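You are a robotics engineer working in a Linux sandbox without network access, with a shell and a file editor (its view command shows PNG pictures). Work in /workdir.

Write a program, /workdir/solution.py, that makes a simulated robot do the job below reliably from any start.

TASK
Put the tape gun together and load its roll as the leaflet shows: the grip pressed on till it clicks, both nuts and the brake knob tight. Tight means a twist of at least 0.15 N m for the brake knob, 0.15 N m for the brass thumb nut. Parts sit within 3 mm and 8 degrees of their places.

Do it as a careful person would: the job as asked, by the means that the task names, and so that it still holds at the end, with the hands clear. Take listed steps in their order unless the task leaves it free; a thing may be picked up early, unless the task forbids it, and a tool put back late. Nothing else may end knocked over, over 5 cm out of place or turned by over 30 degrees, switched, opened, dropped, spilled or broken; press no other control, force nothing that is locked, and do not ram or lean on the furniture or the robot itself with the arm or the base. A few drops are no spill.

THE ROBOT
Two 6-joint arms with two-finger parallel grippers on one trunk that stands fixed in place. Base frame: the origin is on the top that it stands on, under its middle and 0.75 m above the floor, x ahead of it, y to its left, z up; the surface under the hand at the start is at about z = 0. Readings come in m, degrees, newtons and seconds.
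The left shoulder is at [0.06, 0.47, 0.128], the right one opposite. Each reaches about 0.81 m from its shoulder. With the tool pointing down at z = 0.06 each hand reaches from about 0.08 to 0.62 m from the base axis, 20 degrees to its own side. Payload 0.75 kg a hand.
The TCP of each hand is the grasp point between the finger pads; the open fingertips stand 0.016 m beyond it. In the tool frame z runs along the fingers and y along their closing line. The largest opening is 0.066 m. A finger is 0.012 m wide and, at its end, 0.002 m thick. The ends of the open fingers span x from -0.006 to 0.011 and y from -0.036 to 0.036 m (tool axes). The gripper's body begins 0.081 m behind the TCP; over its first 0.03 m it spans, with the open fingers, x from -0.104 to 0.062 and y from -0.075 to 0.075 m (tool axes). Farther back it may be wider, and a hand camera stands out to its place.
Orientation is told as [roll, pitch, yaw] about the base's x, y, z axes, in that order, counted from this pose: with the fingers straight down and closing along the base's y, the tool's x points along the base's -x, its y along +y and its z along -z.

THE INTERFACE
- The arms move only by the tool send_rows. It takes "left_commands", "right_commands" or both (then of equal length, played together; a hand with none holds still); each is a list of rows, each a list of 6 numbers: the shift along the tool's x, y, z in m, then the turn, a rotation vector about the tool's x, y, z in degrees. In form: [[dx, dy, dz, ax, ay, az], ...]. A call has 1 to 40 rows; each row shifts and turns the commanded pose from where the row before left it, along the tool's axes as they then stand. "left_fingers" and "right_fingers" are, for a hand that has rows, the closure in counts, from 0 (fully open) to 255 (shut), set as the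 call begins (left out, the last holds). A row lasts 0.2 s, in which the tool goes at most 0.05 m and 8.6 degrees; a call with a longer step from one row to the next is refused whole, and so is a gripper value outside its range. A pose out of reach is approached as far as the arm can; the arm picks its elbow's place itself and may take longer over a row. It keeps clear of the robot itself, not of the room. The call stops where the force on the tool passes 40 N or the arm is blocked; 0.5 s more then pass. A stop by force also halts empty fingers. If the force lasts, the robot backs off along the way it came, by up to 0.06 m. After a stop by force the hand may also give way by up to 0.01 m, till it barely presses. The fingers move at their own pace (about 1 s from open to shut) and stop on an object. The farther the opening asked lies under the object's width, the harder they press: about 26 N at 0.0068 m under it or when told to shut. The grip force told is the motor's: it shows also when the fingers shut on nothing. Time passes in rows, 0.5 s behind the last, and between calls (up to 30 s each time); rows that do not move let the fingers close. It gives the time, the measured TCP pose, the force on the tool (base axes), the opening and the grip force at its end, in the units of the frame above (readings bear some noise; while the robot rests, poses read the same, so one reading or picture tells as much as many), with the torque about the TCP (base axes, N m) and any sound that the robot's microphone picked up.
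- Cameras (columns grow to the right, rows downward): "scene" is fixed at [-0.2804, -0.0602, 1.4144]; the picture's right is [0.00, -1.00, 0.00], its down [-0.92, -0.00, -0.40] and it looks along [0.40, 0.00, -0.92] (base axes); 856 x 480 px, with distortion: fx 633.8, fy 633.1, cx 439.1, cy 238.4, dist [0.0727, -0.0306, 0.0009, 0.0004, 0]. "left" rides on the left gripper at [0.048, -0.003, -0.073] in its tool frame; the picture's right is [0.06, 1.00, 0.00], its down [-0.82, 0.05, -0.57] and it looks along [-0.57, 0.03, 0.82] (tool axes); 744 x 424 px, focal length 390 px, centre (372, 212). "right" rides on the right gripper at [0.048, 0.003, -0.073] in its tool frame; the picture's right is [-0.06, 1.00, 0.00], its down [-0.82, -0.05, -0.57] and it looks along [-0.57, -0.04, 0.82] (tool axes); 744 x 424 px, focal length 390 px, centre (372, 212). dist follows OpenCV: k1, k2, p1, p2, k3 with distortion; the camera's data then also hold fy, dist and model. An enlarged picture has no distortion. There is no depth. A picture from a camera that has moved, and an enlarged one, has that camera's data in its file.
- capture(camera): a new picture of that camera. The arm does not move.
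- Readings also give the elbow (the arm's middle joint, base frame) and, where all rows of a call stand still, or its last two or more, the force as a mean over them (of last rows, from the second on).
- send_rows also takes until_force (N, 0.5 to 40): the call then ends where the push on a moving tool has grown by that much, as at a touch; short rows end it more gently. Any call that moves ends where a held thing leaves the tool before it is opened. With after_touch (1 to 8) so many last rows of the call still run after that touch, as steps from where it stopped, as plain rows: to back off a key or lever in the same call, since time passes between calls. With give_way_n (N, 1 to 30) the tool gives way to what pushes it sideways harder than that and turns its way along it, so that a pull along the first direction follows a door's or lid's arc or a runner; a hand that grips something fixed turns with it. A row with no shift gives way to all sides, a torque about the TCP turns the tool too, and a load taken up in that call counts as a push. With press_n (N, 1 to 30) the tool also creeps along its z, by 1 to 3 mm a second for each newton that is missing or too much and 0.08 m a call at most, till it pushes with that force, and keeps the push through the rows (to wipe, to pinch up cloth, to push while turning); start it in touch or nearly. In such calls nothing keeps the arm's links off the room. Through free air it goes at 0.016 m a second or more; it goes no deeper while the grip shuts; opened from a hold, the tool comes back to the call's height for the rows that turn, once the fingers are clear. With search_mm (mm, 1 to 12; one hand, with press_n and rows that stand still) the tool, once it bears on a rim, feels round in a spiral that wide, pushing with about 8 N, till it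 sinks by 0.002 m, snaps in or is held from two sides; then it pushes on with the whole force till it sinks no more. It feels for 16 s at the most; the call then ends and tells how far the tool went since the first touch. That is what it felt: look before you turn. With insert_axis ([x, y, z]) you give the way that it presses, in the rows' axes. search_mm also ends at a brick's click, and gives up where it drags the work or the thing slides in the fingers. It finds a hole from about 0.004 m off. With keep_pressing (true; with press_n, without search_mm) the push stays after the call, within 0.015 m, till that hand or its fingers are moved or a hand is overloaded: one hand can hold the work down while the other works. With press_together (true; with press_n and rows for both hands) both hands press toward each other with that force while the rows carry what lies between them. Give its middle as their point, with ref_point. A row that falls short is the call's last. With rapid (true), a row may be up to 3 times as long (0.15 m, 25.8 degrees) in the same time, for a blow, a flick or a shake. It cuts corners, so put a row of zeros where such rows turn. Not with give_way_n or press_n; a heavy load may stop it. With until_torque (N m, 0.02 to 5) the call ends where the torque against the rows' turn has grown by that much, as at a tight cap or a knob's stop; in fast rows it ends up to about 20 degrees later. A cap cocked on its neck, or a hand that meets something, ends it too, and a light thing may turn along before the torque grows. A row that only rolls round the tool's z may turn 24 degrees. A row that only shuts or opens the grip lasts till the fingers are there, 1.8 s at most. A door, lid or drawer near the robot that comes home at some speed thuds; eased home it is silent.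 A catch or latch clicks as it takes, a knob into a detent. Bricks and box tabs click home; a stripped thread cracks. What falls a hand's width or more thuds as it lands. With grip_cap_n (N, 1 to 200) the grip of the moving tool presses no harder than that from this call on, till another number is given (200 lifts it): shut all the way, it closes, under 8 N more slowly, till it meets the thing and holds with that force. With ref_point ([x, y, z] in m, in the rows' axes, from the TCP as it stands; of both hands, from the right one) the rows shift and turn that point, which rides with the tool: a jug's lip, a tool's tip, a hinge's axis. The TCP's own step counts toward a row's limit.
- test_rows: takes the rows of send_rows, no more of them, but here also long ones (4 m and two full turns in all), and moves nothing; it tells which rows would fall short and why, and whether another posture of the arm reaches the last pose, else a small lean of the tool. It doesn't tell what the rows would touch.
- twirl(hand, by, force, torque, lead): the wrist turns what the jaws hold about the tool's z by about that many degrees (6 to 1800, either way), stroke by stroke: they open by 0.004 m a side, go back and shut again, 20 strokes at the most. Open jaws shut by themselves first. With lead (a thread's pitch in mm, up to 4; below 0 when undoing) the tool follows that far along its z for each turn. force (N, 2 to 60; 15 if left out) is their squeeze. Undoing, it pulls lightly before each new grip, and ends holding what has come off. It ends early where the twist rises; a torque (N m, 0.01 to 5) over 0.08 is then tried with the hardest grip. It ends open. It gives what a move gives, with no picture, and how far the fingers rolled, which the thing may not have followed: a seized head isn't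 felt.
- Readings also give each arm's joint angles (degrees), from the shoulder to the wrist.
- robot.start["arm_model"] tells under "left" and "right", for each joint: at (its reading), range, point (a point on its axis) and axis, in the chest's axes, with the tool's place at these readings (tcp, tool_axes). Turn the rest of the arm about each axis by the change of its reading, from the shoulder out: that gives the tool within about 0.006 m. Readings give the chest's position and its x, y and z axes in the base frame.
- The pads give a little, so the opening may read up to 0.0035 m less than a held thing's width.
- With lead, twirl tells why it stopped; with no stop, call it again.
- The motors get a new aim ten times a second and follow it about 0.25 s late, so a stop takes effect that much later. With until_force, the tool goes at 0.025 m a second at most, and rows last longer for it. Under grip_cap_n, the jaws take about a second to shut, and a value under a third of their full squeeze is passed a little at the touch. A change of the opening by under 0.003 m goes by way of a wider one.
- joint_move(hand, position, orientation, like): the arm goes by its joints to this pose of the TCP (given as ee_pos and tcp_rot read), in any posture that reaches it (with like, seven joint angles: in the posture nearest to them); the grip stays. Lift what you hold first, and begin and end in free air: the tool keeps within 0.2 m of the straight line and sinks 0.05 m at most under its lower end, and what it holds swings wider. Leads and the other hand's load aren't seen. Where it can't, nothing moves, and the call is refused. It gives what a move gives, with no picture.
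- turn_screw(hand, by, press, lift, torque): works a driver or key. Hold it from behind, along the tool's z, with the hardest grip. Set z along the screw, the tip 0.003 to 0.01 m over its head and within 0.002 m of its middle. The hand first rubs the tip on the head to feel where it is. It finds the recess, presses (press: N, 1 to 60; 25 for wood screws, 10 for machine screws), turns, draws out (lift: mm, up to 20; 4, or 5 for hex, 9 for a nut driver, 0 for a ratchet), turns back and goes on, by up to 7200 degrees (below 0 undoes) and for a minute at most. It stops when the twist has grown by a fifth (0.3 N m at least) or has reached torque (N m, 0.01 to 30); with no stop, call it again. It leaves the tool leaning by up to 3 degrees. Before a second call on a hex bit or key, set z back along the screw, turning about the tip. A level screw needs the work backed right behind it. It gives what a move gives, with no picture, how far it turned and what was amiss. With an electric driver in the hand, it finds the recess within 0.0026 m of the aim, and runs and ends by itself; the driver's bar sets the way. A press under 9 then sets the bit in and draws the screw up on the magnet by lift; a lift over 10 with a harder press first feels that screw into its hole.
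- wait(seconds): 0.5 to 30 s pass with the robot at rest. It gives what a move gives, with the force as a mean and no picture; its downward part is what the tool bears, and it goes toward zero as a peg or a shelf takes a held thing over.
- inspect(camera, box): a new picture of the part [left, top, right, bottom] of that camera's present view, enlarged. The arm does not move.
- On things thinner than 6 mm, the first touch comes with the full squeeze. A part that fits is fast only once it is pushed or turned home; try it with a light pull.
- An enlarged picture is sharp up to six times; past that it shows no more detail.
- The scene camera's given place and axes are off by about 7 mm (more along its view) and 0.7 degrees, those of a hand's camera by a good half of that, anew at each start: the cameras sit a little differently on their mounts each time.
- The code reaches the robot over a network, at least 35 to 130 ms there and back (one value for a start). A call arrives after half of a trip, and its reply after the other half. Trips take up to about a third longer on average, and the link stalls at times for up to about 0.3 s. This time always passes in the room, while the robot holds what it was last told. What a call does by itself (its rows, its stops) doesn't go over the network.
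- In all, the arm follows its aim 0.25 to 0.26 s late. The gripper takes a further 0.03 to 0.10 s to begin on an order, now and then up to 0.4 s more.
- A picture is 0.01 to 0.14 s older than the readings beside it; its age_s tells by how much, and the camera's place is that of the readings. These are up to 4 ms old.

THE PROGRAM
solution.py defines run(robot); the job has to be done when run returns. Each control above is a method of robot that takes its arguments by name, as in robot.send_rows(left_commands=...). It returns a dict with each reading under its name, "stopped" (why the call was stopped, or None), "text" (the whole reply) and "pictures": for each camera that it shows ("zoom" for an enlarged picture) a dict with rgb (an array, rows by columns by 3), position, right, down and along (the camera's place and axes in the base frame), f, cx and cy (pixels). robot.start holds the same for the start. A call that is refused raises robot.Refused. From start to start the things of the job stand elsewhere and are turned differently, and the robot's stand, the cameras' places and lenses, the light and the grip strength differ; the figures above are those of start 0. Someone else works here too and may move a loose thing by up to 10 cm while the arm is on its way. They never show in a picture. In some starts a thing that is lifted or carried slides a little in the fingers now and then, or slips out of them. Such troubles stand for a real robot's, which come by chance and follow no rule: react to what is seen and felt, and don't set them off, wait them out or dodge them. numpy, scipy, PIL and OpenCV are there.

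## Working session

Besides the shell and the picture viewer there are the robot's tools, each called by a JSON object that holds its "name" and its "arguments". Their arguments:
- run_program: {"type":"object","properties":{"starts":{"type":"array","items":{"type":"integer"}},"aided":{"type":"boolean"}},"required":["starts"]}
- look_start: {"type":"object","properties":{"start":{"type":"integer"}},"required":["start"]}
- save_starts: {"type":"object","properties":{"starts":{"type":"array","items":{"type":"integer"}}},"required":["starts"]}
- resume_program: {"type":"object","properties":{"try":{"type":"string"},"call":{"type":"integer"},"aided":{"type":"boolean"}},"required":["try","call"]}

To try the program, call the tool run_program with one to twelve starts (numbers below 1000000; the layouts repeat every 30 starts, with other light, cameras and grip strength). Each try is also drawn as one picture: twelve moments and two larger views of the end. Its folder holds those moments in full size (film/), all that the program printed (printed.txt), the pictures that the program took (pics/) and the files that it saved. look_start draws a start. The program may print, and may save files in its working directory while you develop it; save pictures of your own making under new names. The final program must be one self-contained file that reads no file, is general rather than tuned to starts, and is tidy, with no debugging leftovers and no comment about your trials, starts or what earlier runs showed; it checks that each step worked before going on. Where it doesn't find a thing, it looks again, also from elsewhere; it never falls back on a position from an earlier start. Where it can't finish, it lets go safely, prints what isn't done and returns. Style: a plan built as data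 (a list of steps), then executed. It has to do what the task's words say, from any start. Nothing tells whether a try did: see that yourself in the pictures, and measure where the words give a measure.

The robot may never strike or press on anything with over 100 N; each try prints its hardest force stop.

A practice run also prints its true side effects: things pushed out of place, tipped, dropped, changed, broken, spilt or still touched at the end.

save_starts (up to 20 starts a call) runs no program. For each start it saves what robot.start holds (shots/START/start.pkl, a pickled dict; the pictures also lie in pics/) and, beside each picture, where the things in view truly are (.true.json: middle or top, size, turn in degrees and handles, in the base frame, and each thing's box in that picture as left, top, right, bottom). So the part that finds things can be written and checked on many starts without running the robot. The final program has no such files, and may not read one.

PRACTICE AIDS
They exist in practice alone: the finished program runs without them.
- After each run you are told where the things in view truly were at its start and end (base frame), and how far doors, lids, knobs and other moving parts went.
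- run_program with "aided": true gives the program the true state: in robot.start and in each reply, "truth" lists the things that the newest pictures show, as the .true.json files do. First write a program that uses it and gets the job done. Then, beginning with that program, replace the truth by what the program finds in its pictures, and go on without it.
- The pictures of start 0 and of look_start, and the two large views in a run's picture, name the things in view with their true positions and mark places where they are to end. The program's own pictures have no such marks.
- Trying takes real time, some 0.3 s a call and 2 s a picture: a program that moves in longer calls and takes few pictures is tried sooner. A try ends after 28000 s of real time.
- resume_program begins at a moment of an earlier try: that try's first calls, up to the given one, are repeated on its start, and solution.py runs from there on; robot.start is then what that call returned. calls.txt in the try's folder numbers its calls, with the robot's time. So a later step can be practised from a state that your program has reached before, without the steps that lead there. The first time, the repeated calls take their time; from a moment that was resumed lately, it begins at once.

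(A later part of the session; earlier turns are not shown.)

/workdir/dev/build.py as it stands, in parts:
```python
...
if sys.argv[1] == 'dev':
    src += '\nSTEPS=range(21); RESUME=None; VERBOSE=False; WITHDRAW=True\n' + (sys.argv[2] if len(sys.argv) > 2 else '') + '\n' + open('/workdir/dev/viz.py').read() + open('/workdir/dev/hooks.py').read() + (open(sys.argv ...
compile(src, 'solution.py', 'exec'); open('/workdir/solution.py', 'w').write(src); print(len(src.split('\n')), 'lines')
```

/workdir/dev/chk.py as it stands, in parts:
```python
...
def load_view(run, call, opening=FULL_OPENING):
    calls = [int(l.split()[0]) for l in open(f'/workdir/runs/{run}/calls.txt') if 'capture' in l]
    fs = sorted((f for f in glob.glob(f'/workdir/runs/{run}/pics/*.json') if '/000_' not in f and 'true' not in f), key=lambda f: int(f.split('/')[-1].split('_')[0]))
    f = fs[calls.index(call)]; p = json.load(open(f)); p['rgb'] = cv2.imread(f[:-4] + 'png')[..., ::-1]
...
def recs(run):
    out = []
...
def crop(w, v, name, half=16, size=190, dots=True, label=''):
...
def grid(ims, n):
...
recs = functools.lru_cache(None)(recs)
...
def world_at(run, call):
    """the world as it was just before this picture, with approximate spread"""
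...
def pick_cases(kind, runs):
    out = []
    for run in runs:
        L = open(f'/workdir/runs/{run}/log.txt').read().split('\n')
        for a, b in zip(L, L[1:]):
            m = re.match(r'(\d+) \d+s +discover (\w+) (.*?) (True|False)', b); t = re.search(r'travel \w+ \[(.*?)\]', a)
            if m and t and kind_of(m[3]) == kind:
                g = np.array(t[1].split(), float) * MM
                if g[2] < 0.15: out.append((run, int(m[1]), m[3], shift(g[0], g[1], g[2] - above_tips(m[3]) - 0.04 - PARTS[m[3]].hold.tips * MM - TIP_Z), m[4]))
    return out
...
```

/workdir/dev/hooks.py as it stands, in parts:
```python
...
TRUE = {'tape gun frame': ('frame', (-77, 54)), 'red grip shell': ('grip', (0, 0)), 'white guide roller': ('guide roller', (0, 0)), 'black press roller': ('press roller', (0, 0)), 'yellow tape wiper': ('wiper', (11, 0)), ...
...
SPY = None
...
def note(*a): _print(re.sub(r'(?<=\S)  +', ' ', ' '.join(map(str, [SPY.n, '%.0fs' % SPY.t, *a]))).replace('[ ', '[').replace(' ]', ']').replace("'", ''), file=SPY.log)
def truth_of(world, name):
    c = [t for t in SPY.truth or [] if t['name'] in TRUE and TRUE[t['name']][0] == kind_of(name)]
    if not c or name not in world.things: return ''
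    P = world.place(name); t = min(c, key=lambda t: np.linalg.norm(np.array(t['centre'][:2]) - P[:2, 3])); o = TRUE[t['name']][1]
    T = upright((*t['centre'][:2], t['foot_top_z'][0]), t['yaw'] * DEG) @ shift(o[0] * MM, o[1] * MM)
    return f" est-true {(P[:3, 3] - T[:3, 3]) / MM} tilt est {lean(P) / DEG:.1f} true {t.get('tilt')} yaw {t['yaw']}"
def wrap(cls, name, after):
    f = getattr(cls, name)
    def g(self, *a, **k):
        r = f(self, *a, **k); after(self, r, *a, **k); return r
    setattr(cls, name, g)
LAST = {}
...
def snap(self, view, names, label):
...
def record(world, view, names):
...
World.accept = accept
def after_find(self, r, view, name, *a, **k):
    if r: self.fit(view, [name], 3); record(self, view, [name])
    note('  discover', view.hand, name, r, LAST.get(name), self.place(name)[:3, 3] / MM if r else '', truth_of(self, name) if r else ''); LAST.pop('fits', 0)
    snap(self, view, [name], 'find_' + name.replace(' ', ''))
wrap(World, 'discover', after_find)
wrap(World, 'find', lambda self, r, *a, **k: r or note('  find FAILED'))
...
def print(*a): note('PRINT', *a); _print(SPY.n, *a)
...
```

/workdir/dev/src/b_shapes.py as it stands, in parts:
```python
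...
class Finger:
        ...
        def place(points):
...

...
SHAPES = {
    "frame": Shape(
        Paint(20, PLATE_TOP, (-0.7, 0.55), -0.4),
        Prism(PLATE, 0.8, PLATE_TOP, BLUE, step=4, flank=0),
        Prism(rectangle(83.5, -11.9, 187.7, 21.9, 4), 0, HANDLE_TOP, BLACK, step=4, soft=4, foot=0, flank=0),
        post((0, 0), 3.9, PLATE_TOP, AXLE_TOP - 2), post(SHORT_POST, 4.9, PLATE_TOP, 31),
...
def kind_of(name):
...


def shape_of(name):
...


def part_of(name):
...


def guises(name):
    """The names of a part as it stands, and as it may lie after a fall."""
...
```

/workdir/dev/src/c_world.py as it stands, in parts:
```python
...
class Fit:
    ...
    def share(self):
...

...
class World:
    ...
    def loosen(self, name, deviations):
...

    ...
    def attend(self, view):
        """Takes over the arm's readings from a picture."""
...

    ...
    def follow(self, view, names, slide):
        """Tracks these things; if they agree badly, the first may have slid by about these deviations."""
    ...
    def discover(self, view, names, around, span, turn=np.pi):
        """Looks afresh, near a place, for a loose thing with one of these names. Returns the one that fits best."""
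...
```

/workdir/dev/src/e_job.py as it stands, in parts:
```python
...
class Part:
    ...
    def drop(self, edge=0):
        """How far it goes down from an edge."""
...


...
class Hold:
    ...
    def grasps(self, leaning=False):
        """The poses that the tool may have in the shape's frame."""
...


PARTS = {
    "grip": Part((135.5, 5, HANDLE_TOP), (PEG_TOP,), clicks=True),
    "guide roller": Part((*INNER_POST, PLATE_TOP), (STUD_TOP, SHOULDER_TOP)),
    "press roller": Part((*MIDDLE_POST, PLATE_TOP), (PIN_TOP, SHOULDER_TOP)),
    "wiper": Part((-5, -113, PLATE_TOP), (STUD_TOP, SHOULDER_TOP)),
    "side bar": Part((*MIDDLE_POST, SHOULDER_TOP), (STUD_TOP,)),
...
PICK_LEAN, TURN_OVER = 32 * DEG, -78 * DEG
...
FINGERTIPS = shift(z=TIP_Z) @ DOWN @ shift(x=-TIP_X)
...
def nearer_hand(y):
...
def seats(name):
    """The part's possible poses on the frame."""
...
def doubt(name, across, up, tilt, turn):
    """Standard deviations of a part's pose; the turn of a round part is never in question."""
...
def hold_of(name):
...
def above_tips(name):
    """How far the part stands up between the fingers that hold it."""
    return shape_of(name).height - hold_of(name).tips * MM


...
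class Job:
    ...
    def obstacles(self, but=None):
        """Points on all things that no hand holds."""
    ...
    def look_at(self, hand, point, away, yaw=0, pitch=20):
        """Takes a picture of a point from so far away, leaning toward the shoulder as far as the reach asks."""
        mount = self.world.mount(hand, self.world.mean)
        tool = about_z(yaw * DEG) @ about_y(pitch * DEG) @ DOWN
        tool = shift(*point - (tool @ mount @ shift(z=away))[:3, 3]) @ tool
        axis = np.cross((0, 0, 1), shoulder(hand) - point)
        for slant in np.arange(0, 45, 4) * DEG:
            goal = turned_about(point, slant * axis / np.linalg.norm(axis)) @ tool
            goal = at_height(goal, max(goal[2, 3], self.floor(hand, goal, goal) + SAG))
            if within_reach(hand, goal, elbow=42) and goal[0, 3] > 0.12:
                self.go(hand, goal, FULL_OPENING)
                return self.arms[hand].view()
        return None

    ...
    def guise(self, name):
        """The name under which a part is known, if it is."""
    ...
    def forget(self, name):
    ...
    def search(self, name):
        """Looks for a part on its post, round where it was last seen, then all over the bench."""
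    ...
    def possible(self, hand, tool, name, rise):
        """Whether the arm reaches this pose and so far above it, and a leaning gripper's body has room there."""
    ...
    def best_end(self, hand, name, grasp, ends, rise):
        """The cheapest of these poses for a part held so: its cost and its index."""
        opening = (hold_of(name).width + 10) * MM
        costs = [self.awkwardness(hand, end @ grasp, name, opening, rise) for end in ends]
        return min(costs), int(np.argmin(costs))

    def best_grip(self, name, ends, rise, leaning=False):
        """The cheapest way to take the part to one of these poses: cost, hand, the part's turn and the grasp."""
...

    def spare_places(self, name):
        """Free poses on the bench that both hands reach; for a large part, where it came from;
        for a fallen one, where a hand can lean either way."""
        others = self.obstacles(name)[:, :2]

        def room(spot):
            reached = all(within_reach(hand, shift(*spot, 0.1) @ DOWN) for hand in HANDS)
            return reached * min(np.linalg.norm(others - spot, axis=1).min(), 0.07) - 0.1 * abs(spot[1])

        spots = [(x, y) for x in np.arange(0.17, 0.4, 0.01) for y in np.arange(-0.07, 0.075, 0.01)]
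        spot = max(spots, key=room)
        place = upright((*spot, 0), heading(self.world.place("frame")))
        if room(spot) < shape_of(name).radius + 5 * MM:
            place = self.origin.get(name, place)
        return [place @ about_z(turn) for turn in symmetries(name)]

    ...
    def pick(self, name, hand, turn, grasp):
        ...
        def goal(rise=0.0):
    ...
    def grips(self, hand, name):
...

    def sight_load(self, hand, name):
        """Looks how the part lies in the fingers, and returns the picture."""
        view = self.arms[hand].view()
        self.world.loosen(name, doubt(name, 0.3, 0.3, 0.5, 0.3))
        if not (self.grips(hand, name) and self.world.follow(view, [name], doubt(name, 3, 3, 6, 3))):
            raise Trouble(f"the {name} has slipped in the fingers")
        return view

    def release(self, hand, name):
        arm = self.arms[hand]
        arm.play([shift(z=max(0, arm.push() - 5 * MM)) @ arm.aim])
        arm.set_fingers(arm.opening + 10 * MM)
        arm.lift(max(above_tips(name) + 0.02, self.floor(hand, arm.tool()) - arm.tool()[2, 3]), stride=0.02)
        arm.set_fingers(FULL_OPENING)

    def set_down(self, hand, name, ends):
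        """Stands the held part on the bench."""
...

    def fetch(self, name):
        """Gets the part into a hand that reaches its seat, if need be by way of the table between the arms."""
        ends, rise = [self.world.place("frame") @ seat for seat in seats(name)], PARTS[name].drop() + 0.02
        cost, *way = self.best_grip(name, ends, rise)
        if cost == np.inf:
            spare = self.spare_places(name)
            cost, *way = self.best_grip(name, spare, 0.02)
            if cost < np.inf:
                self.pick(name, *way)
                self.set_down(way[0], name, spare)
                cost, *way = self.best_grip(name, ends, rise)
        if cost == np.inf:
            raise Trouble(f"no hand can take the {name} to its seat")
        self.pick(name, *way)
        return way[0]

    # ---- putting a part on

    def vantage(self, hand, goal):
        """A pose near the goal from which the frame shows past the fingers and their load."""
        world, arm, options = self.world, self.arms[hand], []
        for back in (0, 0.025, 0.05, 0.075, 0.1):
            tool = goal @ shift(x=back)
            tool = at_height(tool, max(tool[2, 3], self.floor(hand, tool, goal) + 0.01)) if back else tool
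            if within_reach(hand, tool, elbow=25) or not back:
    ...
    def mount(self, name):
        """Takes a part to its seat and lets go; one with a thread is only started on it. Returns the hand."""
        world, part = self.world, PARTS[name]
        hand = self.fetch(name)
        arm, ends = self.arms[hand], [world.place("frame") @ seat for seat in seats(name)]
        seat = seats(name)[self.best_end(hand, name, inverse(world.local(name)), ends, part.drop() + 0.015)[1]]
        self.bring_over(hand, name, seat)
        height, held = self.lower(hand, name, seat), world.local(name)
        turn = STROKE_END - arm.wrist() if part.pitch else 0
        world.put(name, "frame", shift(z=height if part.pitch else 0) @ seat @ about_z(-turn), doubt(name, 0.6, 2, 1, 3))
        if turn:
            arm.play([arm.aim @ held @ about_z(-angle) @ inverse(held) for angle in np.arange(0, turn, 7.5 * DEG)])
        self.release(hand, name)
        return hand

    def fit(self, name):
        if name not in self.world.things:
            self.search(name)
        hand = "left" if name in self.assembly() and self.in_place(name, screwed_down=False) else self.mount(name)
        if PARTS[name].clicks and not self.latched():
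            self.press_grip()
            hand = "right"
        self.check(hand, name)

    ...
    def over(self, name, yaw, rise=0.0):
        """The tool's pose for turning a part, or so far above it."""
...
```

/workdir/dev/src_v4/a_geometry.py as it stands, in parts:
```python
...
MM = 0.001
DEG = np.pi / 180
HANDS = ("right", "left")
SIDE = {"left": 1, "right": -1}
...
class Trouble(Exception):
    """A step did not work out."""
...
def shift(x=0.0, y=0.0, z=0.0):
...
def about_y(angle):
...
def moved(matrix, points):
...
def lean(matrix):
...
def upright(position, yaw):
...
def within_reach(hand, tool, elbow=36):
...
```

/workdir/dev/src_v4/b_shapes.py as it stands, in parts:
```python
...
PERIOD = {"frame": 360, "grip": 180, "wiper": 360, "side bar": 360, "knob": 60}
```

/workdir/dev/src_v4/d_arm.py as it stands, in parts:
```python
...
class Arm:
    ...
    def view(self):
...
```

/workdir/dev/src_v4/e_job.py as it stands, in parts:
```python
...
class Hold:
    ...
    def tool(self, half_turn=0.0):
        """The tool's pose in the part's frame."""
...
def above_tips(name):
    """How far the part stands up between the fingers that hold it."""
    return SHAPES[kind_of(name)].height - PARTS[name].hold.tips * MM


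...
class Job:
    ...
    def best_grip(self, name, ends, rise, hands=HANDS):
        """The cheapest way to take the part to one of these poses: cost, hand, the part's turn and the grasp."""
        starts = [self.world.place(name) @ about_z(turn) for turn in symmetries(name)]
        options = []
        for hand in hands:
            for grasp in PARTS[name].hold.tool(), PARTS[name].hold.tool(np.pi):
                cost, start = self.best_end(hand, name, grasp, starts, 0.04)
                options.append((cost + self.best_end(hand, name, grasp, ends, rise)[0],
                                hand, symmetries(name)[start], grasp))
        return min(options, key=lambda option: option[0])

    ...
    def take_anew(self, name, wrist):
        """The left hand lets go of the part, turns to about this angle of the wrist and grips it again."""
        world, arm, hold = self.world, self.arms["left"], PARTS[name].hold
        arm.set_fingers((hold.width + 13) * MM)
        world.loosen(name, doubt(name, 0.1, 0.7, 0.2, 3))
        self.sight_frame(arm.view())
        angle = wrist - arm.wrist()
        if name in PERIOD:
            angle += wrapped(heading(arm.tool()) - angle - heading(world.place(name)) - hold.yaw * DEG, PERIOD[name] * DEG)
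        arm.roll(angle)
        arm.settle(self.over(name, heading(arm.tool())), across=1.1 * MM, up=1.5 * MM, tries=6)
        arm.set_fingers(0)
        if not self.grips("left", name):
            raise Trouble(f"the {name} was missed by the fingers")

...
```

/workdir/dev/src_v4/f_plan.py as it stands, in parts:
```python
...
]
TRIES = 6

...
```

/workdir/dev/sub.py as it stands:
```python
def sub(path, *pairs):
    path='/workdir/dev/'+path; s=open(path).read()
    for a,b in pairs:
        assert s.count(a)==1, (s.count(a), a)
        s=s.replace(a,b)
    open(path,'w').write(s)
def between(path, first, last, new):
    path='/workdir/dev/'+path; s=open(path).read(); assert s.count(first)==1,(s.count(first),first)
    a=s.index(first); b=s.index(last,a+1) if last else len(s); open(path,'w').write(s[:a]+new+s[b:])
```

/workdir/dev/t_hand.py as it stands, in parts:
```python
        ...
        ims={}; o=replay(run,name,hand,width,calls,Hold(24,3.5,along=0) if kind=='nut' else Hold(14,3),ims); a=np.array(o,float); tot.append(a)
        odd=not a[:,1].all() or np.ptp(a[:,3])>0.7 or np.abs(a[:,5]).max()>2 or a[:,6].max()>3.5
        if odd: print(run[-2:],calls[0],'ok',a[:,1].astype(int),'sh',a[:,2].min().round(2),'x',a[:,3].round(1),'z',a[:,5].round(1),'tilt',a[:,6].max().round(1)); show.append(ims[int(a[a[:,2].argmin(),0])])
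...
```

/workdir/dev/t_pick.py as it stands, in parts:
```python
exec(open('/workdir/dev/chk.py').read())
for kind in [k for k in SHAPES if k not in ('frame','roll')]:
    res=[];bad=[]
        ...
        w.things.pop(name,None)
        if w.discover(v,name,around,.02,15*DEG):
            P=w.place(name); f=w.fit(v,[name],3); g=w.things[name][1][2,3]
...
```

View /tmp/s.png

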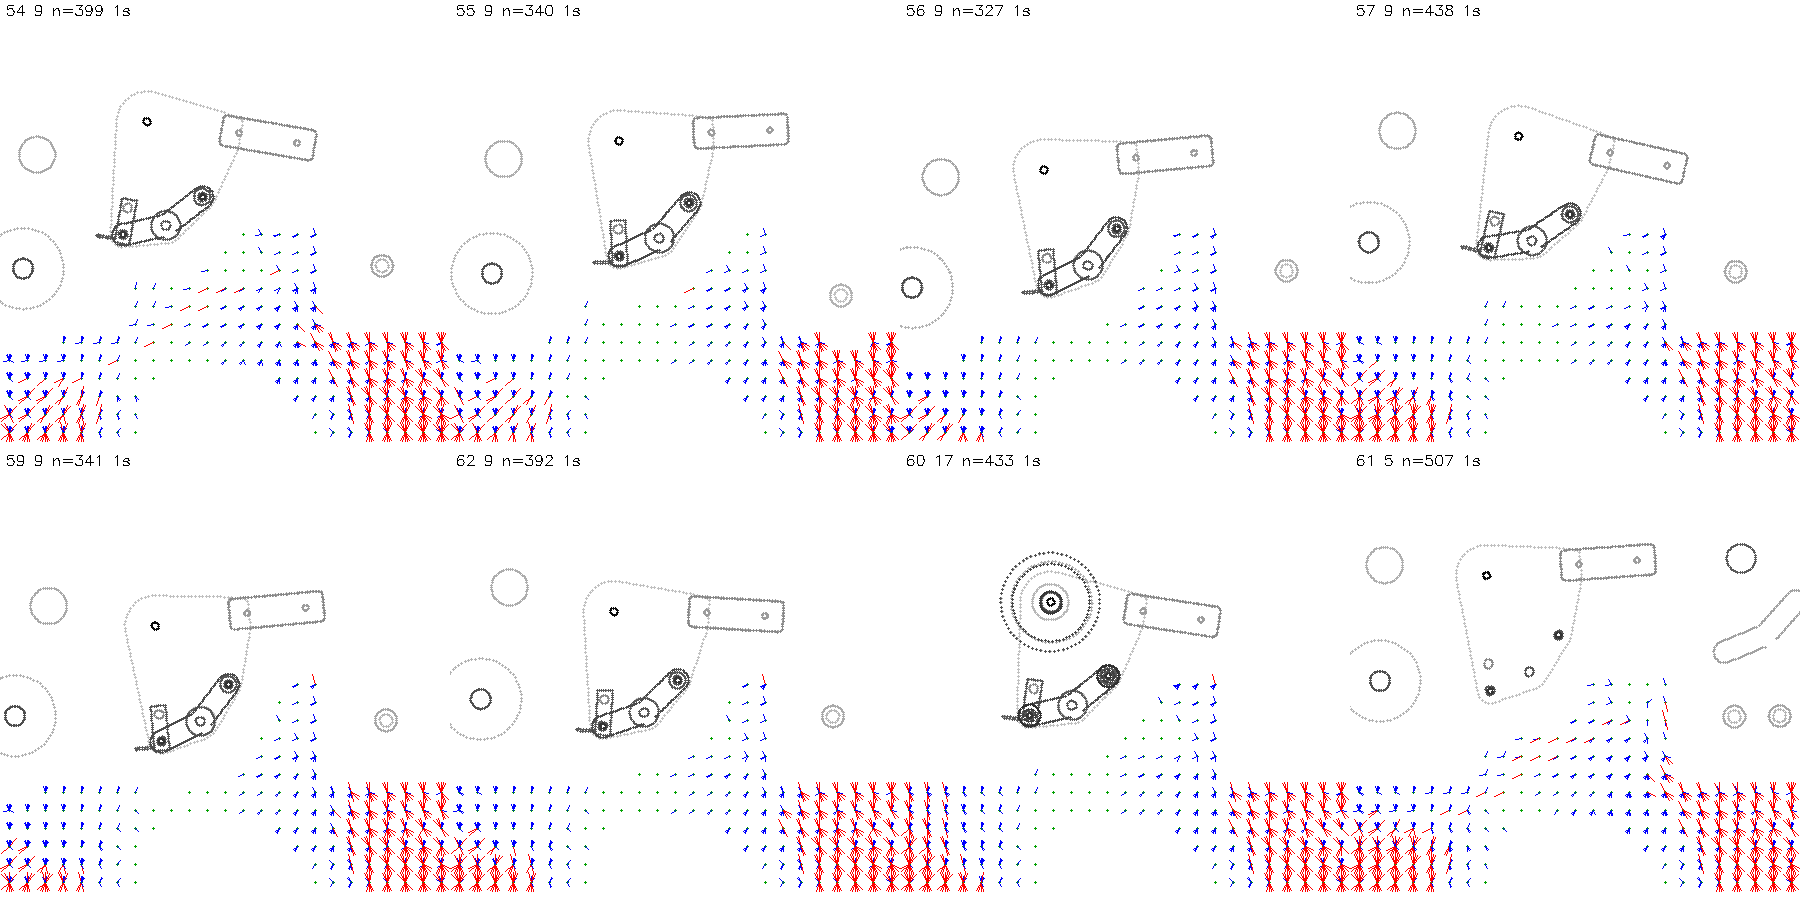

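```bash
cd /workdir; cat > /tmp/e2.py <<'EOF'
exec(open('/workdir/dev/sub.py').read())
between('src/e_job.py', '    def spare_places(self, name):', '        def room(spot):', '''    def turning_places(self, name):
        """Free poses between the boards and the robot at which a hand can lean either way."""
        others = self.obstacles(name)[:, :2]
        places = [upright((x, y * SIDE[hand], 0), yaw * DEG) for hand in HANDS for x in (0.08, 0.05) for y in (0.2, 0.23)
                  for yaw in range(-180, 180, 15) if np.linalg.norm(others - (x, y * SIDE[hand]), axis=1).min() > 0.05]
        return [place for place in places
                if all(self.possible(nearer_hand(place[1, 3]), place @ about_y(angle) @ FINGERTIPS, name, 0)
                       for angle in (PICK_LEAN, PICK_LEAN + TURN_OVER))]

    def spare_places(self, name):
        """Free poses on the bench, by the frame, that both hands reach; for a large part, where it came from."""
        others = self.obstacles(name)[:, :2]

''')
sub('src/e_job.py',
('''        return min(costs), int(np.argmin(costs))
''','''        return min(zip(costs, range(len(costs))), default=(np.inf, 0))
'''),
('within_reach(hand, goal, elbow=42) and goal[0, 3] > 0.12:','within_reach(hand, goal, elbow=42) and (goal[0, 3] > 0.12 or abs(goal[1, 3]) > 0.16):'),
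('''        world, part = self.world, PARTS[name]
        hand = self.fetch(name)
        arm, ends = self.arms[hand], [world.place("frame") @ seat for seat in seats(name)]
''','''        world, part = self.world, PARTS[name]
        ends = [world.place("frame") @ seat for seat in seats(name)]
        hand = self.fetch(name, ends, part.drop() + 0.02, self.spare_places(name))
        arm = self.arms[hand]
'''),
('''        if name not in self.world.things:
            self.search(name)
        hand = "left"''','''        self.retrieve(name)
        hand = "left"'''),
)
between('src/e_job.py', '    def fetch(self, name):', '    # ---- putting a part on', '''    def fetch(self, name, ends, rise, spare, leaning=False):
        """Gets the part into a hand that can take it to one of the ends, if need be by way of a spare place."""
        cost, *way = self.best_grip(name, ends, rise, leaning)
        if cost == np.inf:
            cost, *way = self.best_grip(name, spare, 0.02)
            if cost < np.inf:
                self.pick(name, *way)
                self.set_down(way[0], name, spare)
                cost, *way = self.best_grip(name, ends, rise, leaning)
        if cost == np.inf:
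            raise Trouble(f"no hand can take the {part_of(name)} from where it lies")
        self.pick(name, *way)
        return way[0]

    def turn_over(self, name):
        """Gives a fallen part a quarter turn toward standing upright."""
        places = self.turning_places(name)
        turned = about_y(TURN_OVER) @ shift(z=-shape_of(name).height / 2)
        turned = shift(z=-moved(turned, shape_of(name).points)[:, 2].min()) @ turned
        ends = [place @ turned for place in places]
        self.set_down(self.fetch(name, ends, 0, places, leaning=True), name, ends)
        self.forget(name)

    def retrieve(self, name):
        """Finds a part that has been lost from sight, and stands it up if it has fallen over."""
        for _ in range(4):
            if not self.guise(name):
                self.search(name)
            if self.guise(name) == name:
                return
            self.turn_over(self.guise(name))
        raise Trouble(f"the {name} does not stand up")

''')
sub('src/f_plan.py', ('TRIES = 6','TRIES = 8'))
between('hooks.py','def truth_of(world, name):','def wrap(cls','''def truth_of(world, name):
    c = [t for t in SPY.truth or [] if t['name'] in TRUE and TRUE[t['name']][0] == kind_of(part_of(name))]
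    if not c or name not in world.things: return ''
    P = world.place(name); t = min(c, key=lambda t: np.linalg.norm(np.array(t['centre'][:2]) - P[:2, 3])); o = TRUE[t['name']][1]
    T = upright((*t['centre'][:2], t['foot_top_z'][0]), t['yaw'] * DEG) @ shift(o[0] * MM, o[1] * MM)
    return f" est-true {(P[:3, 3] - T[:3, 3]) / MM} tilt est {lean(P) / DEG:.1f} true {t.get('tilt')} yaw {t['yaw']}"
''')
between('hooks.py','def after_find(',"wrap(World, 'discover'",'''def after_find(self, r, view, names, *a, **k):
    name = r or names[0]; rivals = [LAST.pop(n, None) for n in names]
    if r: self.fit(view, [name], 3); record(self, view, [name])
    note('  discover', view.hand, name, bool(r), LAST.get(name) if r else rivals, self.place(name)[:3, 3] / MM if r else '', truth_of(self, name) if r else ''); LAST.pop('fits', 0)
    snap(self, view, [name], 'find_' + name.replace(' ', ''))
''')
sub('chk.py',("SHAPES[kind_of(name)].height","shape_of(name).height"),("PARTS[m[3]].hold.tips * MM","(3.5 if kind == 'nut' and run < '029' else hold_of(m[3]).tips) * MM"))
sub('t_pick.py',("if name in PERIOD:","if shape_of(name).period:"),("w.discover(v,name,around","w.discover(v,[name],around"),("[k for k in SHAPES if k not in ('frame','roll')]","sys.argv[1].split(',')"),("RUNS)","[r for r in sorted(os.listdir('/workdir/runs')) if r[:3] in sys.argv[2]])"))
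sub('t_hand.py',("hold.tool()","hold.grasps()[0]"))
EOF
python3 /tmp/e2.py; grep -n "SHAPES\[" dev/viz.py; python3 dev/t_pick.py nut,spring 025,028; grep -n "PRINT" runs/028_start{57,59,62}/log.txt | cut -c1-150 | head -30
```

```text
nut 116 share [0.74 0.97] z 0.3 sd 1.5 z42:534=-3.0/g-1 z43:496=2.7/g-2 z47:566=3.1/g-1 z49:533=-3.9/g-3 z49:565=-3.7/g-3 z49:581=2.6/g-2 z51:550=3.8/g0 z51:614=3.6/g1 z57:566=3.7/g57
spring 22 share [0.71 0.9 ] z -0.3 sd 0.4 60:866(T) 61:976(F) 63:817(F) 64:904(F)
runs/028_start57/log.txt:506:478 722s PRINT start the second nut: the second nut has slipped in the fingers
runs/028_start57/log.txt:509:482 728s PRINT start the second nut: the left arm was stopped: stopped in row 2 (left hand): the held thing left the tool
runs/028_start57/log.txt:605:556 860s PRINT start the second nut: the second nut is off its seat
runs/028_start57/log.txt:662:612 959s PRINT start the second nut: the second nut is off its seat
runs/028_start57/log.txt:682:634 990s PRINT start the second nut: the second nut has slipped in the fingers
runs/028_start57/log.txt:758:676 1074s PRINT start the second nut: the second nut is not where it was
runs/028_start57/log.txt:759:676 1074s PRINT GAVE UP at 11 start the second nut
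runs/028_start59/log.txt:337:310 465s PRINT start the first nut: the first nut has slipped in the fingers
runs/028_start59/log.txt:384:331 507s PRINT start the first nut: the first nut is not where it was
runs/028_start59/log.txt:429:352 548s PRINT start the first nut: the first nut is not where it was
runs/028_start59/log.txt:474:373 590s PRINT start the first nut: the first nut is not where it was
runs/028_start59/log.txt:519:394 630s PRINT start the first nut: the first nut is not where it was
runs/028_start59/log.txt:579:430 692s PRINT start the first nut: the first nut has slipped in the fingers
runs/028_start59/log.txt:580:430 692s PRINT GAVE UP at 9 start the first nut
runs/028_start62/log.txt:497:536 863s PRINT start the second nut: the right arm was stopped: stopped in row 8 (right hand): the held thing left the to
runs/028_start62/log.txt:578:604 969s PRINT start the second nut: the left arm was stopped: stopped in row 2 (left hand): the held thing left the tool
runs/028_start62/log.txt:695:710 1154s PRINT start the second nut: the second nut is off its seat
runs/028_start62/log.txt:752:767 1260s PRINT start the second nut: the second nut is off its seat
runs/028_start62/log.txt:809:821 1350s PRINT start the second nut: the second nut is off its seat
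runs/028_start62/log.txt:886:907 1503s PRINT tighten the second nut: the second nut was missed by the fingers
runs/028_start62/log.txt:929:956 1594s PRINT tighten the second nut: the second nut was missed by the fingers
runs/028_start62/log.txt:974:1007 1675s PRINT tighten the second nut: the second nut was missed by the fingers
runs/028_start62/log.txt:1001:1037 1728s PRINT tighten the second nut: the second nut does not show on its thread
runs/028_start62/log.txt:1055:1093 1825s PRINT tighten the second nut: the second nut was missed by the fingers
runs/028_start62/log.txt:1068:1107 1850s PRINT tighten the second nut: a place is out of the right arms reach
runs/028_start62/log.txt:1069:1107 1850s PRINT GAVE UP at 12 tighten the second nut
```

```bash
cd /workdir; cat > dev/t_guise.py <<'EOF'
exec(open('/workdir/dev/chk.py').read())
kind=sys.argv[1]; ims=[]; tab=[]
for run,call,name,around,old in pick_cases(kind,[r for r in sorted(os.listdir('/workdir/runs')) if r[:3] in sys.argv[2]]):
    v=load_view(run,call); res=[]; ws=[]
    r=[r for r in recs(run) if r[0]>=call][:1]
    if not r: continue
    c=[t for t in r[0][5] if TRUE[t['name']][0]==kind]
    t=min(c,key=lambda t:np.linalg.norm(np.array(t['centre'][:2])-around[:2,3])) if c else {}
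    for g in guises(name):
        w=world_at(run,call); w.attend(v); w.things.pop(name,None)
        ok=w.discover(v,[g],around,.02); res.append(w.fit(v,[g],3).share() if ok else 0); ws.append((w,g) if ok else None)
    tilt=t.get('tilt') or 0; tab.append((tilt,*res))
    if tilt>20 or max(res[1:])>res[0]-0.12:
        print(run[-2:],call,'tilt',tilt,np.round(res,2))
        if any(ws): ims+= [crop(*(x or next(filter(None,ws)))[:1],v,(x or next(filter(None,ws)))[1],half=20,dots=bool(x),label=f'{run[-2:]}:{call} {s:.2f} t{tilt:.0f}') for x,s in zip(ws,res)]
tab=np.array(tab); up=tab[tab[:,0]<20]; print(len(up),'upright: margin pct',np.percentile(up[:,1]-up[:,2:].max(1),[0,2,10,50]))
if ims: grid(ims[:45],9)
EOF
time python3 dev/t_guise.py nut 025,028
```

```text
49 501 tilt 0 [0.94 0.   0.86]
49 517 tilt 0 [0.82 0.73 0.75]
49 581 tilt 0 [0.83 0.7  0.82]
51 550 tilt 0 [0.8  0.   0.74]
51 614 tilt 0 [0.81 0.   0.73]
57 505 tilt 180 [0.77 0.98 0.  ]
57 566 tilt 180 [0.9  0.91 0.77]
57 622 tilt 180 [0.74 0.88 0.73]
59 331 tilt 180 [0.78 0.97 0.72]
59 352 tilt 180 [0.76 0.98 0.  ]
59 373 tilt 180 [0.76 0.95 0.77]
59 394 tilt 180 [0.76 0.97 0.73]
59 415 tilt 180 [0.76 0.96 0.74]
62 626 tilt 180 [0.76 0.98 0.  ]
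62 660 tilt 180 [0.76 0.97 0.74]
62 720 tilt 180 [0.86 0.98 0.85]
62 777 tilt 180 [0.78 0.91 0.71]
62 831 tilt 180 [0.89 0.91 0.79]
102 upright: margin pct [0.01 0.07 0.15 0.86]
real	1m30.299s
user	2m27.234s
sys	0m1.398s
```

View /tmp/s.png

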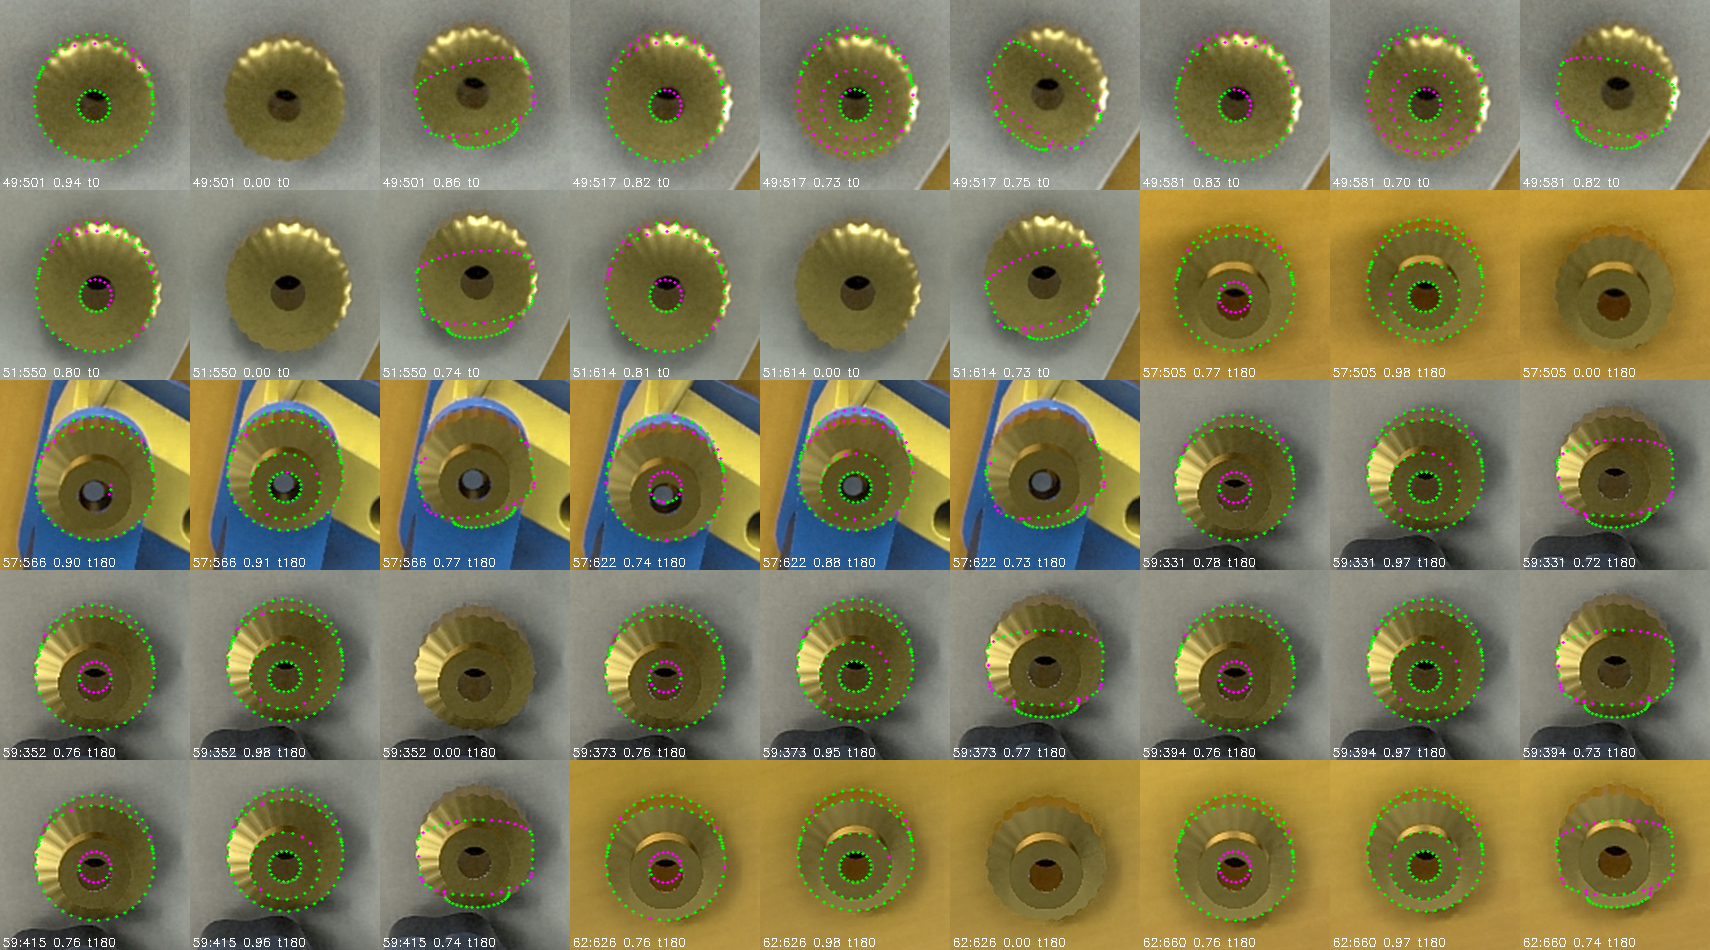

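```bash
cd /workdir; time python3 dev/t_hand.py spring 020,025,028
```

```text
30 950 ok [1] sh 0.87 x [-0.3] z [-2.] tilt 1.4
30 980 ok [1 1 1 1 1 1 1 1 1 0] sh 0.0 x [-0.9 -0.1  1.1  0.6  0.3  0.2  0.2  0.2  0.2  0.2] z [ 0.4  0.2 -1.5 -1.  -0.6 -0.8 -1.  -1.  -1.3 -1.3] tilt 5.0
30 1077 ok [1 1 1 1 1 1 1 1 1 0] sh 0.0 x [-1.4 -0.7  0.3  0.3  0.1  0.1  0.2  0.1  0.2  0.2] z [-0.5 -1.3 -2.7 -2.6 -2.6 -2.7 -2.8 -2.9 -3.2 -3.2] tilt 3.8
30 1169 ok [1 1 1 1 1 1 1] sh 0.7 x [0.3 2.3 1.8 8.7 8.6 8.9 8.2] z [  1.1  -1.1  -1.2 -11.9 -12.2 -11.9 -11.8] tilt 16.8
31 1008 ok [1 1 1] sh 0.8 x [-0.3  2.   1.9] z [ 0.7 -2.1 -1.8] tilt 5.3
33 922 ok [1 1 1] sh 0.89 x [0.9 1.  1.8] z [ 0.  -0.3 -0.1] tilt 0.5
34 899 ok [1 1 1] sh 0.79 x [0.3 0.8 1.1] z [ 0.6 -0.1 -0.5] tilt 0.5
54 944 ok [1 1 1] sh 0.8 x [-0.5 -0.   0.3] z [ 0.2 -0.3 -0.8] tilt 0.6
55 918 ok [1 1 0] sh 0.66 x [-1.  -0.3 -0.3] z [-0.7 -1.2 -1.2] tilt 0.6
58 986 ok [1 1 1] sh 0.79 x [-0.5  0.1  0.5] z [-1.1 -2.  -2.6] tilt 1.6
60 909 ok [1 1 1 1] sh 0.68 x [-0.1  1.2  1.5  1.2] z [-1.2 -3.  -3.8 -3.1] tilt 1.1
60 961 ok [1 1 1 1 1] sh 0.61 x [0.2 0.8 1.9 4.1 6.6] z [ -0.3  -0.8  -2.4  -7.1 -10.6] tilt 15.9
61 1032 ok [1 1 1 1 0] sh 0.59 x [-0.   1.7  1.4  1.3  1.3] z [-0.2 -2.  -2.  -2.  -2. ] tilt 4.3
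61 1095 ok [1 1] sh 0.62 x [-0.   5.9] z [ -1.4 -10.9] tilt 8.6
61 1134 ok [0] sh 0.29 x [0.] z [0.] tilt 0.0
61 1168 ok [1 1 1] sh 0.65 x [-0.1  0.5  0.7] z [-0.5 -1.4 -1.7] tilt 1.0
63 876 ok [1 1 1] sh 0.77 x [-0.1  2.4  2.1] z [-0.9 -4.3 -4.1] tilt 2.7
64 961 ok [1 1 1] sh 0.77 x [0.7 2.6 3.4] z [ 0.3 -2.3 -4.4] tilt 7.9
64 1005 ok [1 1 1 1 1] sh 0.71 x [0.2 2.5 2.  3.7 3.8] z [-0.1 -3.1 -2.7 -5.2 -5.9] tilt 5.4
64 1077 ok [1 1 1] sh 0.67 x [-0.1  0.6  3. ] z [-0.7 -1.4 -5.4] tilt 4.6
65 826 ok [1 1 1 1] sh 0.73 x [-0.5  0.2  0.2  0.2] z [-1.3 -2.1 -2.2 -1.5] tilt 8.2
37 carries 106 looks; failed 5 share pct [0.   0.61 0.79 0.83]
real	0m57.322s
user	1m52.452s
sys	0m0.334s
```

View /tmp/s.png

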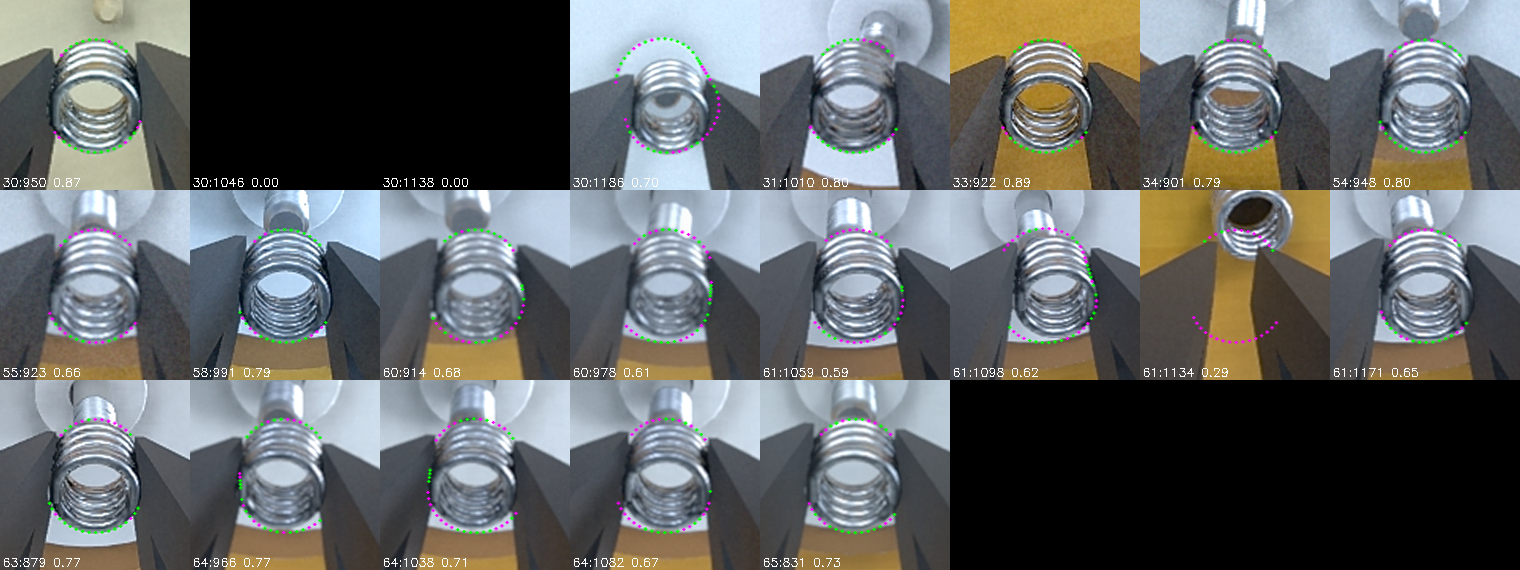

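```bash
cd /workdir; cat dev/slides2.py; python3 dev/slides2.py 020 025 028 | grep -v spring | cut -c1-170 | head -70
```

```text
import sys,glob,re,numpy as np,collections
rows=collections.defaultdict(list)
for run in sorted(sum([glob.glob(f'/workdir/runs/{p}*') for p in sys.argv[1:]],[])):
    cur=None; closed=False; name=None
    for l in open(run+'/log.txt'):
        m=re.match(r'\d+ \d+s +(.*) in None',l)
        if m and m[1]!='frame': name=m[1]
        if ' fingers ' in l:
            closed=' fingers 0.0' in l
            if not closed: cur=None
            else: force=l.split()[-1]
        if re.search(r' lift 25 ',l) and closed: cur=dict(run=run[14:17]+'_'+run[-2:],call=l.split()[0],t=int(l.split()[1][:-1]),p=[],ev=[],force=force); rows[name.split()[-1] if 'nut' in name else name].append(cur)
        if cur is None: continue
        m=re.match(r'(\d+) (\d+)s +(.*) in (left|right) \[(.*?)\] tiltxy \[(.*?)\]',l)
        if m: cur['p'].append(np.array((m[5]+' '+m[6]).split(),float))
        if 'left the tool' in l and 'PRINT' not in l: cur['ev'].append(f'OUT@{l.split()[0]}+{int(l.split()[1][:-1])-cur["t"]}s')
        if 'has slipped' in l: cur['ev'].append(f'slipped@{l.split()[0]}+{int(l.split()[1][:-1])-cur["t"]}s')
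for n,a in rows.items():
    z=np.median([c['p'][0][2] for c in a if c['p']]); print('==',n,len(a),'z',z)
    for c in a:
        P=np.array(c['p']).reshape(-1,5)
        odd=len(P) and (np.abs(P[:,2]-z).max()>2.3 or np.abs(P[:,:2]-P[0,:2]).max()>2 or np.abs(P[:,3:]).max()>6)
        if c['ev'] or odd: print('  ',c['run'],c['call'],c['force'],c['ev'],'dz',np.round(P[:4,2]-z,1).tolist(),'x',P[:3,0].tolist(),'tilt',np.abs(P[:,3:]).max(initial=0))
== grip 36 z 18.95
== guide roller 36 z 47.849999999999994
== press roller 37 z 48.3
   025_52 163 24.7 [] dz [2.1, 2.2, 2.2, 2.3] x [2.6, 2.5, 2.5] tilt 0.5
== wiper 69 z 47.8
   020_32 198 21.8 ['slipped@199+0s'] dz [] x [] tilt 0.0
   025_43 246 32.4 ['OUT@266+24s'] dz [7.1, 7.1, 7.1, 7.1] x [1.8, 1.9, 1.9] tilt 0.9
   025_44 246 33.0 [] dz [-2.7, -2.7, -2.7, -2.7] x [2.5, 2.5, 2.6] tilt 0.6
   028_59 195 23.1 [] dz [3.6] x [2.4] tilt 1.1
== side bar 34 z 16.65
   020_31 270 26.2 [] dz [-0.5, -0.0, 0.1] x [3.5, 0.4, 0.3] tilt 0.2
   028_57 275 32.4 [] dz [1.5, 1.2, 1.2] x [2.9, 0.5, 0.5] tilt 0.3
== nut 85 z 19.3
   020_30 485 20.2 ['OUT@487+3s'] dz [-1.3] x [-0.4] tilt 1.5
   020_39 513 32.7 ['OUT@515+4s'] dz [-0.6] x [-0.6] tilt 0.4
   025_42 334 29.3 ['slipped@335+0s'] dz [] x [] tilt 0.0
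   025_53 337 30.9 ['OUT@340+4s'] dz [0.5] x [-0.0] tilt 0.1
   028_57 477 31.9 ['slipped@478+0s', 'OUT@482+6s'] dz [] x [] tilt 0.0
   028_57 633 32.9 ['slipped@634+0s', 'OUT@635+2s'] dz [] x [] tilt 0.0
   028_58 526 33.0 ['slipped@527+0s'] dz [] x [] tilt 0.0
   028_59 309 22.9 ['slipped@310+0s', 'OUT@311+2s'] dz [] x [] tilt 0.0
   028_59 426 23.0 ['slipped@430+8s'] dz [0.0] x [-1.3] tilt 0.3
   028_62 534 29.2 ['OUT@536+4s'] dz [0.0] x [-0.3] tilt 0.5
   028_62 601 29.5 ['OUT@604+3s'] dz [0.1] x [-0.1] tilt 0.3
== washer 16 z 15.9
   020_40 715 33.2 [] dz [2.5, 2.3, 2.4] x [3.6, 3.7, 3.7] tilt 1.1
== hub 28 z 59.0
   020_33 657 26.1 ['slipped@658+0s', 'OUT@659+1s'] dz [] x [] tilt 0.0
   028_61 739 22.1 ['OUT@742+4s'] dz [0.4] x [3.7] tilt 0.5
== roll 16 z 49.0
   020_30 854 20.2 [] dz [-0.3, 9.6, 10.3] x [3.3, 2.8, 2.9] tilt 1.1
   020_33 753 25.7 ['slipped@754+0s', 'OUT@755+1s'] dz [] x [] tilt 0.0
   028_61 825 22.0 ['OUT@828+3s'] dz [-0.8] x [3.0] tilt 0.1
== disc 16 z 20.3
   028_55 805 33.2 ['OUT@808+4s'] dz [-0.8] x [2.7] tilt 0.1
   028_61 912 21.9 ['slipped@913+0s', 'OUT@914+1s'] dz [] x [] tilt 0.0
   020_30 949 19.7 [] dz [0.1] x [0.6] tilt 9.4
   020_30 979 19.8 [] dz [4.8, 0.8, 0.4, 0.2] x [0.3, 0.3, 0.4] tilt 13.8
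   020_30 1076 19.8 [] dz [3.4, 3.7, 1.2, 1.2] x [-0.1, -0.2, -1.2] tilt 10.8
   020_30 1168 19.8 [] dz [1.9, 4.4, 4.2, 4.2] x [2.8, -0.8, -0.7] tilt 18.6
   020_31 974 25.7 [] dz [11.6] x [-4.6] tilt 7.9
   020_31 1007 25.8 [] dz [2.4, 0.2, 0.2] x [1.3, 2.6, 2.5] tilt 9.1
   020_33 921 26.3 [] dz [15.3, 15.3, 15.7] x [-4.3, -3.5, -3.3] tilt 21.5
   020_34 864 33.0 [] dz [1.7] x [0.4] tilt 8.3
   020_34 898 32.8 [] dz [17.4, 24.7, 25.3] x [-5.8, -9.0, -9.3] tilt 21.8
   020_40 917 32.9 [] dz [1.8] x [4.2] tilt 17.1
   020_40 945 33.1 [] dz [3.2, 2.7, 2.2] x [1.1, 1.3, 1.5] tilt 17.5
   020_41 841 27.7 [] dz [11.2] x [-3.7] tilt 9.3
   028_58 985 33.3 [] dz [-1.1, -1.8, -2.3] x [2.4, 2.9, 3.3] tilt 0.9
   028_60 908 31.1 ['slipped@926+30s'] dz [-1.4, -1.9, -4.0] x [3.0, 3.9, 4.9] tilt 3.8
   028_60 960 31.2 ['slipped@983+33s'] dz [-0.2, -0.6, -2.4, -6.4] x [3.2, 3.7, 4.9] tilt 5.2
   028_61 1031 21.9 ['slipped@1059+43s'] dz [-0.1, -2.1, -2.1, -1.8] x [2.9, 4.6, 4.4] tilt 2.7
   028_61 1094 21.6 ['slipped@1098+5s'] dz [-1.6] x [2.9] tilt 0.2
   028_61 1133 22.3 ['slipped@1134+0s', 'OUT@1135+1s'] dz [] x [] tilt 0.0
   028_63 875 32.0 [] dz [-1.2, -4.5, -4.4] x [3.1, 5.4, 5.2] tilt 1.7
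   028_64 960 24.4 ['slipped@966+8s'] dz [0.6, 0.2] x [3.6, 4.0] tilt 0.4
   028_64 1004 24.0 ['slipped@1038+55s'] dz [0.1, -3.0, -2.8, -2.9] x [3.1, 5.5, 5.0] tilt 3.1
== knob 33 z 19.0
```

```bash
cd /workdir; cat > /tmp/e3.py <<'EOF'
exec(open('/workdir/dev/sub.py').read())
between('src/e_job.py', '    def sight_load(self, hand, name):', '    def release(self', '''    def sight_load(self, hand, name):
        """Looks how the part lies in the fingers, and returns the picture. Coils are lost in whatever
        shows behind them, so a spring is trusted not to shift sideways while the fingers feel it."""
        view, coils = self.arms[hand].view(), part_of(name) == "spring"
        self.world.loosen(name, doubt(name, 0, 0.3, 0, 0) if coils else doubt(name, 0.3, 0.3, 0.5, 0.3))
        slide = doubt(name, 0, 3, 0, 0) if coils else doubt(name, 2, 3.5, 4, 3)
        if not (self.grips(hand, name) and (self.world.follow(view, [name], slide) or coils)):
            raise Trouble(f"the {part_of(name)} has slipped in the fingers")
        return view

''')
sub('t_hand.py',("or np.abs(a[:,5]).max()>2 or","or np.abs(a[:,3]).max()>1.2 or np.abs(a[:,5]).max()>2 or"))
EOF
python3 /tmp/e3.py; time python3 dev/t_hand.py spring 020,025,028
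```

```text
30 980 ok [1 1 1 1 1 1 1 1 1 1] sh 0.0 x [-0.9 -0.7 -0.5 -0.4 -0.3 -0.3 -0.2 -0.2 -0.2 -0.2] z [ 0.4  1.2  1.   0.5  0.3  0.2  0.1  0.1 -0.1 -0.1] tilt 0.9
30 1077 ok [1 1 1 1 1 1 1 1 1 1] sh 0.0 x [-1.4 -1.  -0.8 -0.6 -0.5 -0.4 -0.3 -0.3 -0.2 -0.2] z [-0.5 -0.9 -1.2 -1.5 -1.7 -1.9 -2.  -2.1 -2.2 -2.2] tilt 0.7
30 1169 ok [1 1 1 1 1 1 1] sh 0.79 x [0.3 0.5 0.8 1.  1.1 1.1 1.2] z [1.2 1.1 0.7 0.5 0.3 0.2 0.1] tilt 0.8
40 918 ok [1] sh 0.91 x [3.2] z [-0.3] tilt 0.9
41 867 ok [1 1 1] sh 0.81 x [-1.4 -1.2 -1. ] z [ 0.  -0.5 -0.8] tilt 0.3
54 919 ok [1] sh 0.9 x [1.6] z [-0.4] tilt 0.7
58 986 ok [1 1 1] sh 0.83 x [-0.5 -0.1  0.2] z [-1.1 -1.7 -2.2] tilt 1.2
61 1003 ok [1] sh 0.9 x [1.3] z [-1.2] tilt 0.8
61 1032 ok [1 1 1 1 1] sh 0.42 x [-0.   0.4  0.7  0.8  0.8] z [-0.2 -0.7 -1.2 -1.3 -1.3] tilt 0.5
63 876 ok [1 1 1] sh 0.76 x [-0.   0.3  0.7] z [-1.  -1.5 -1.9] tilt 1.1
64 934 ok [1] sh 0.9 x [2.] z [-0.3] tilt 0.5
64 1005 ok [1 1 1 1 1] sh 0.53 x [0.2 0.5 0.8 1.  1. ] z [-0.1 -0.3 -0.9 -1.3 -1.3] tilt 0.9
65 793 ok [1] sh 0.93 x [1.7] z [-0.2] tilt 0.4
65 826 ok [1 1 1 1] sh 0.67 x [-0.5 -0.1 -0.  -0. ] z [-1.3 -1.7 -2.2 -2.2] tilt 0.9
37 carries 106 looks; failed 0 share pct [0.   0.53 0.75 0.83]
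real	0m26.847s
user	0m51.944s
sys	0m0.314s
```

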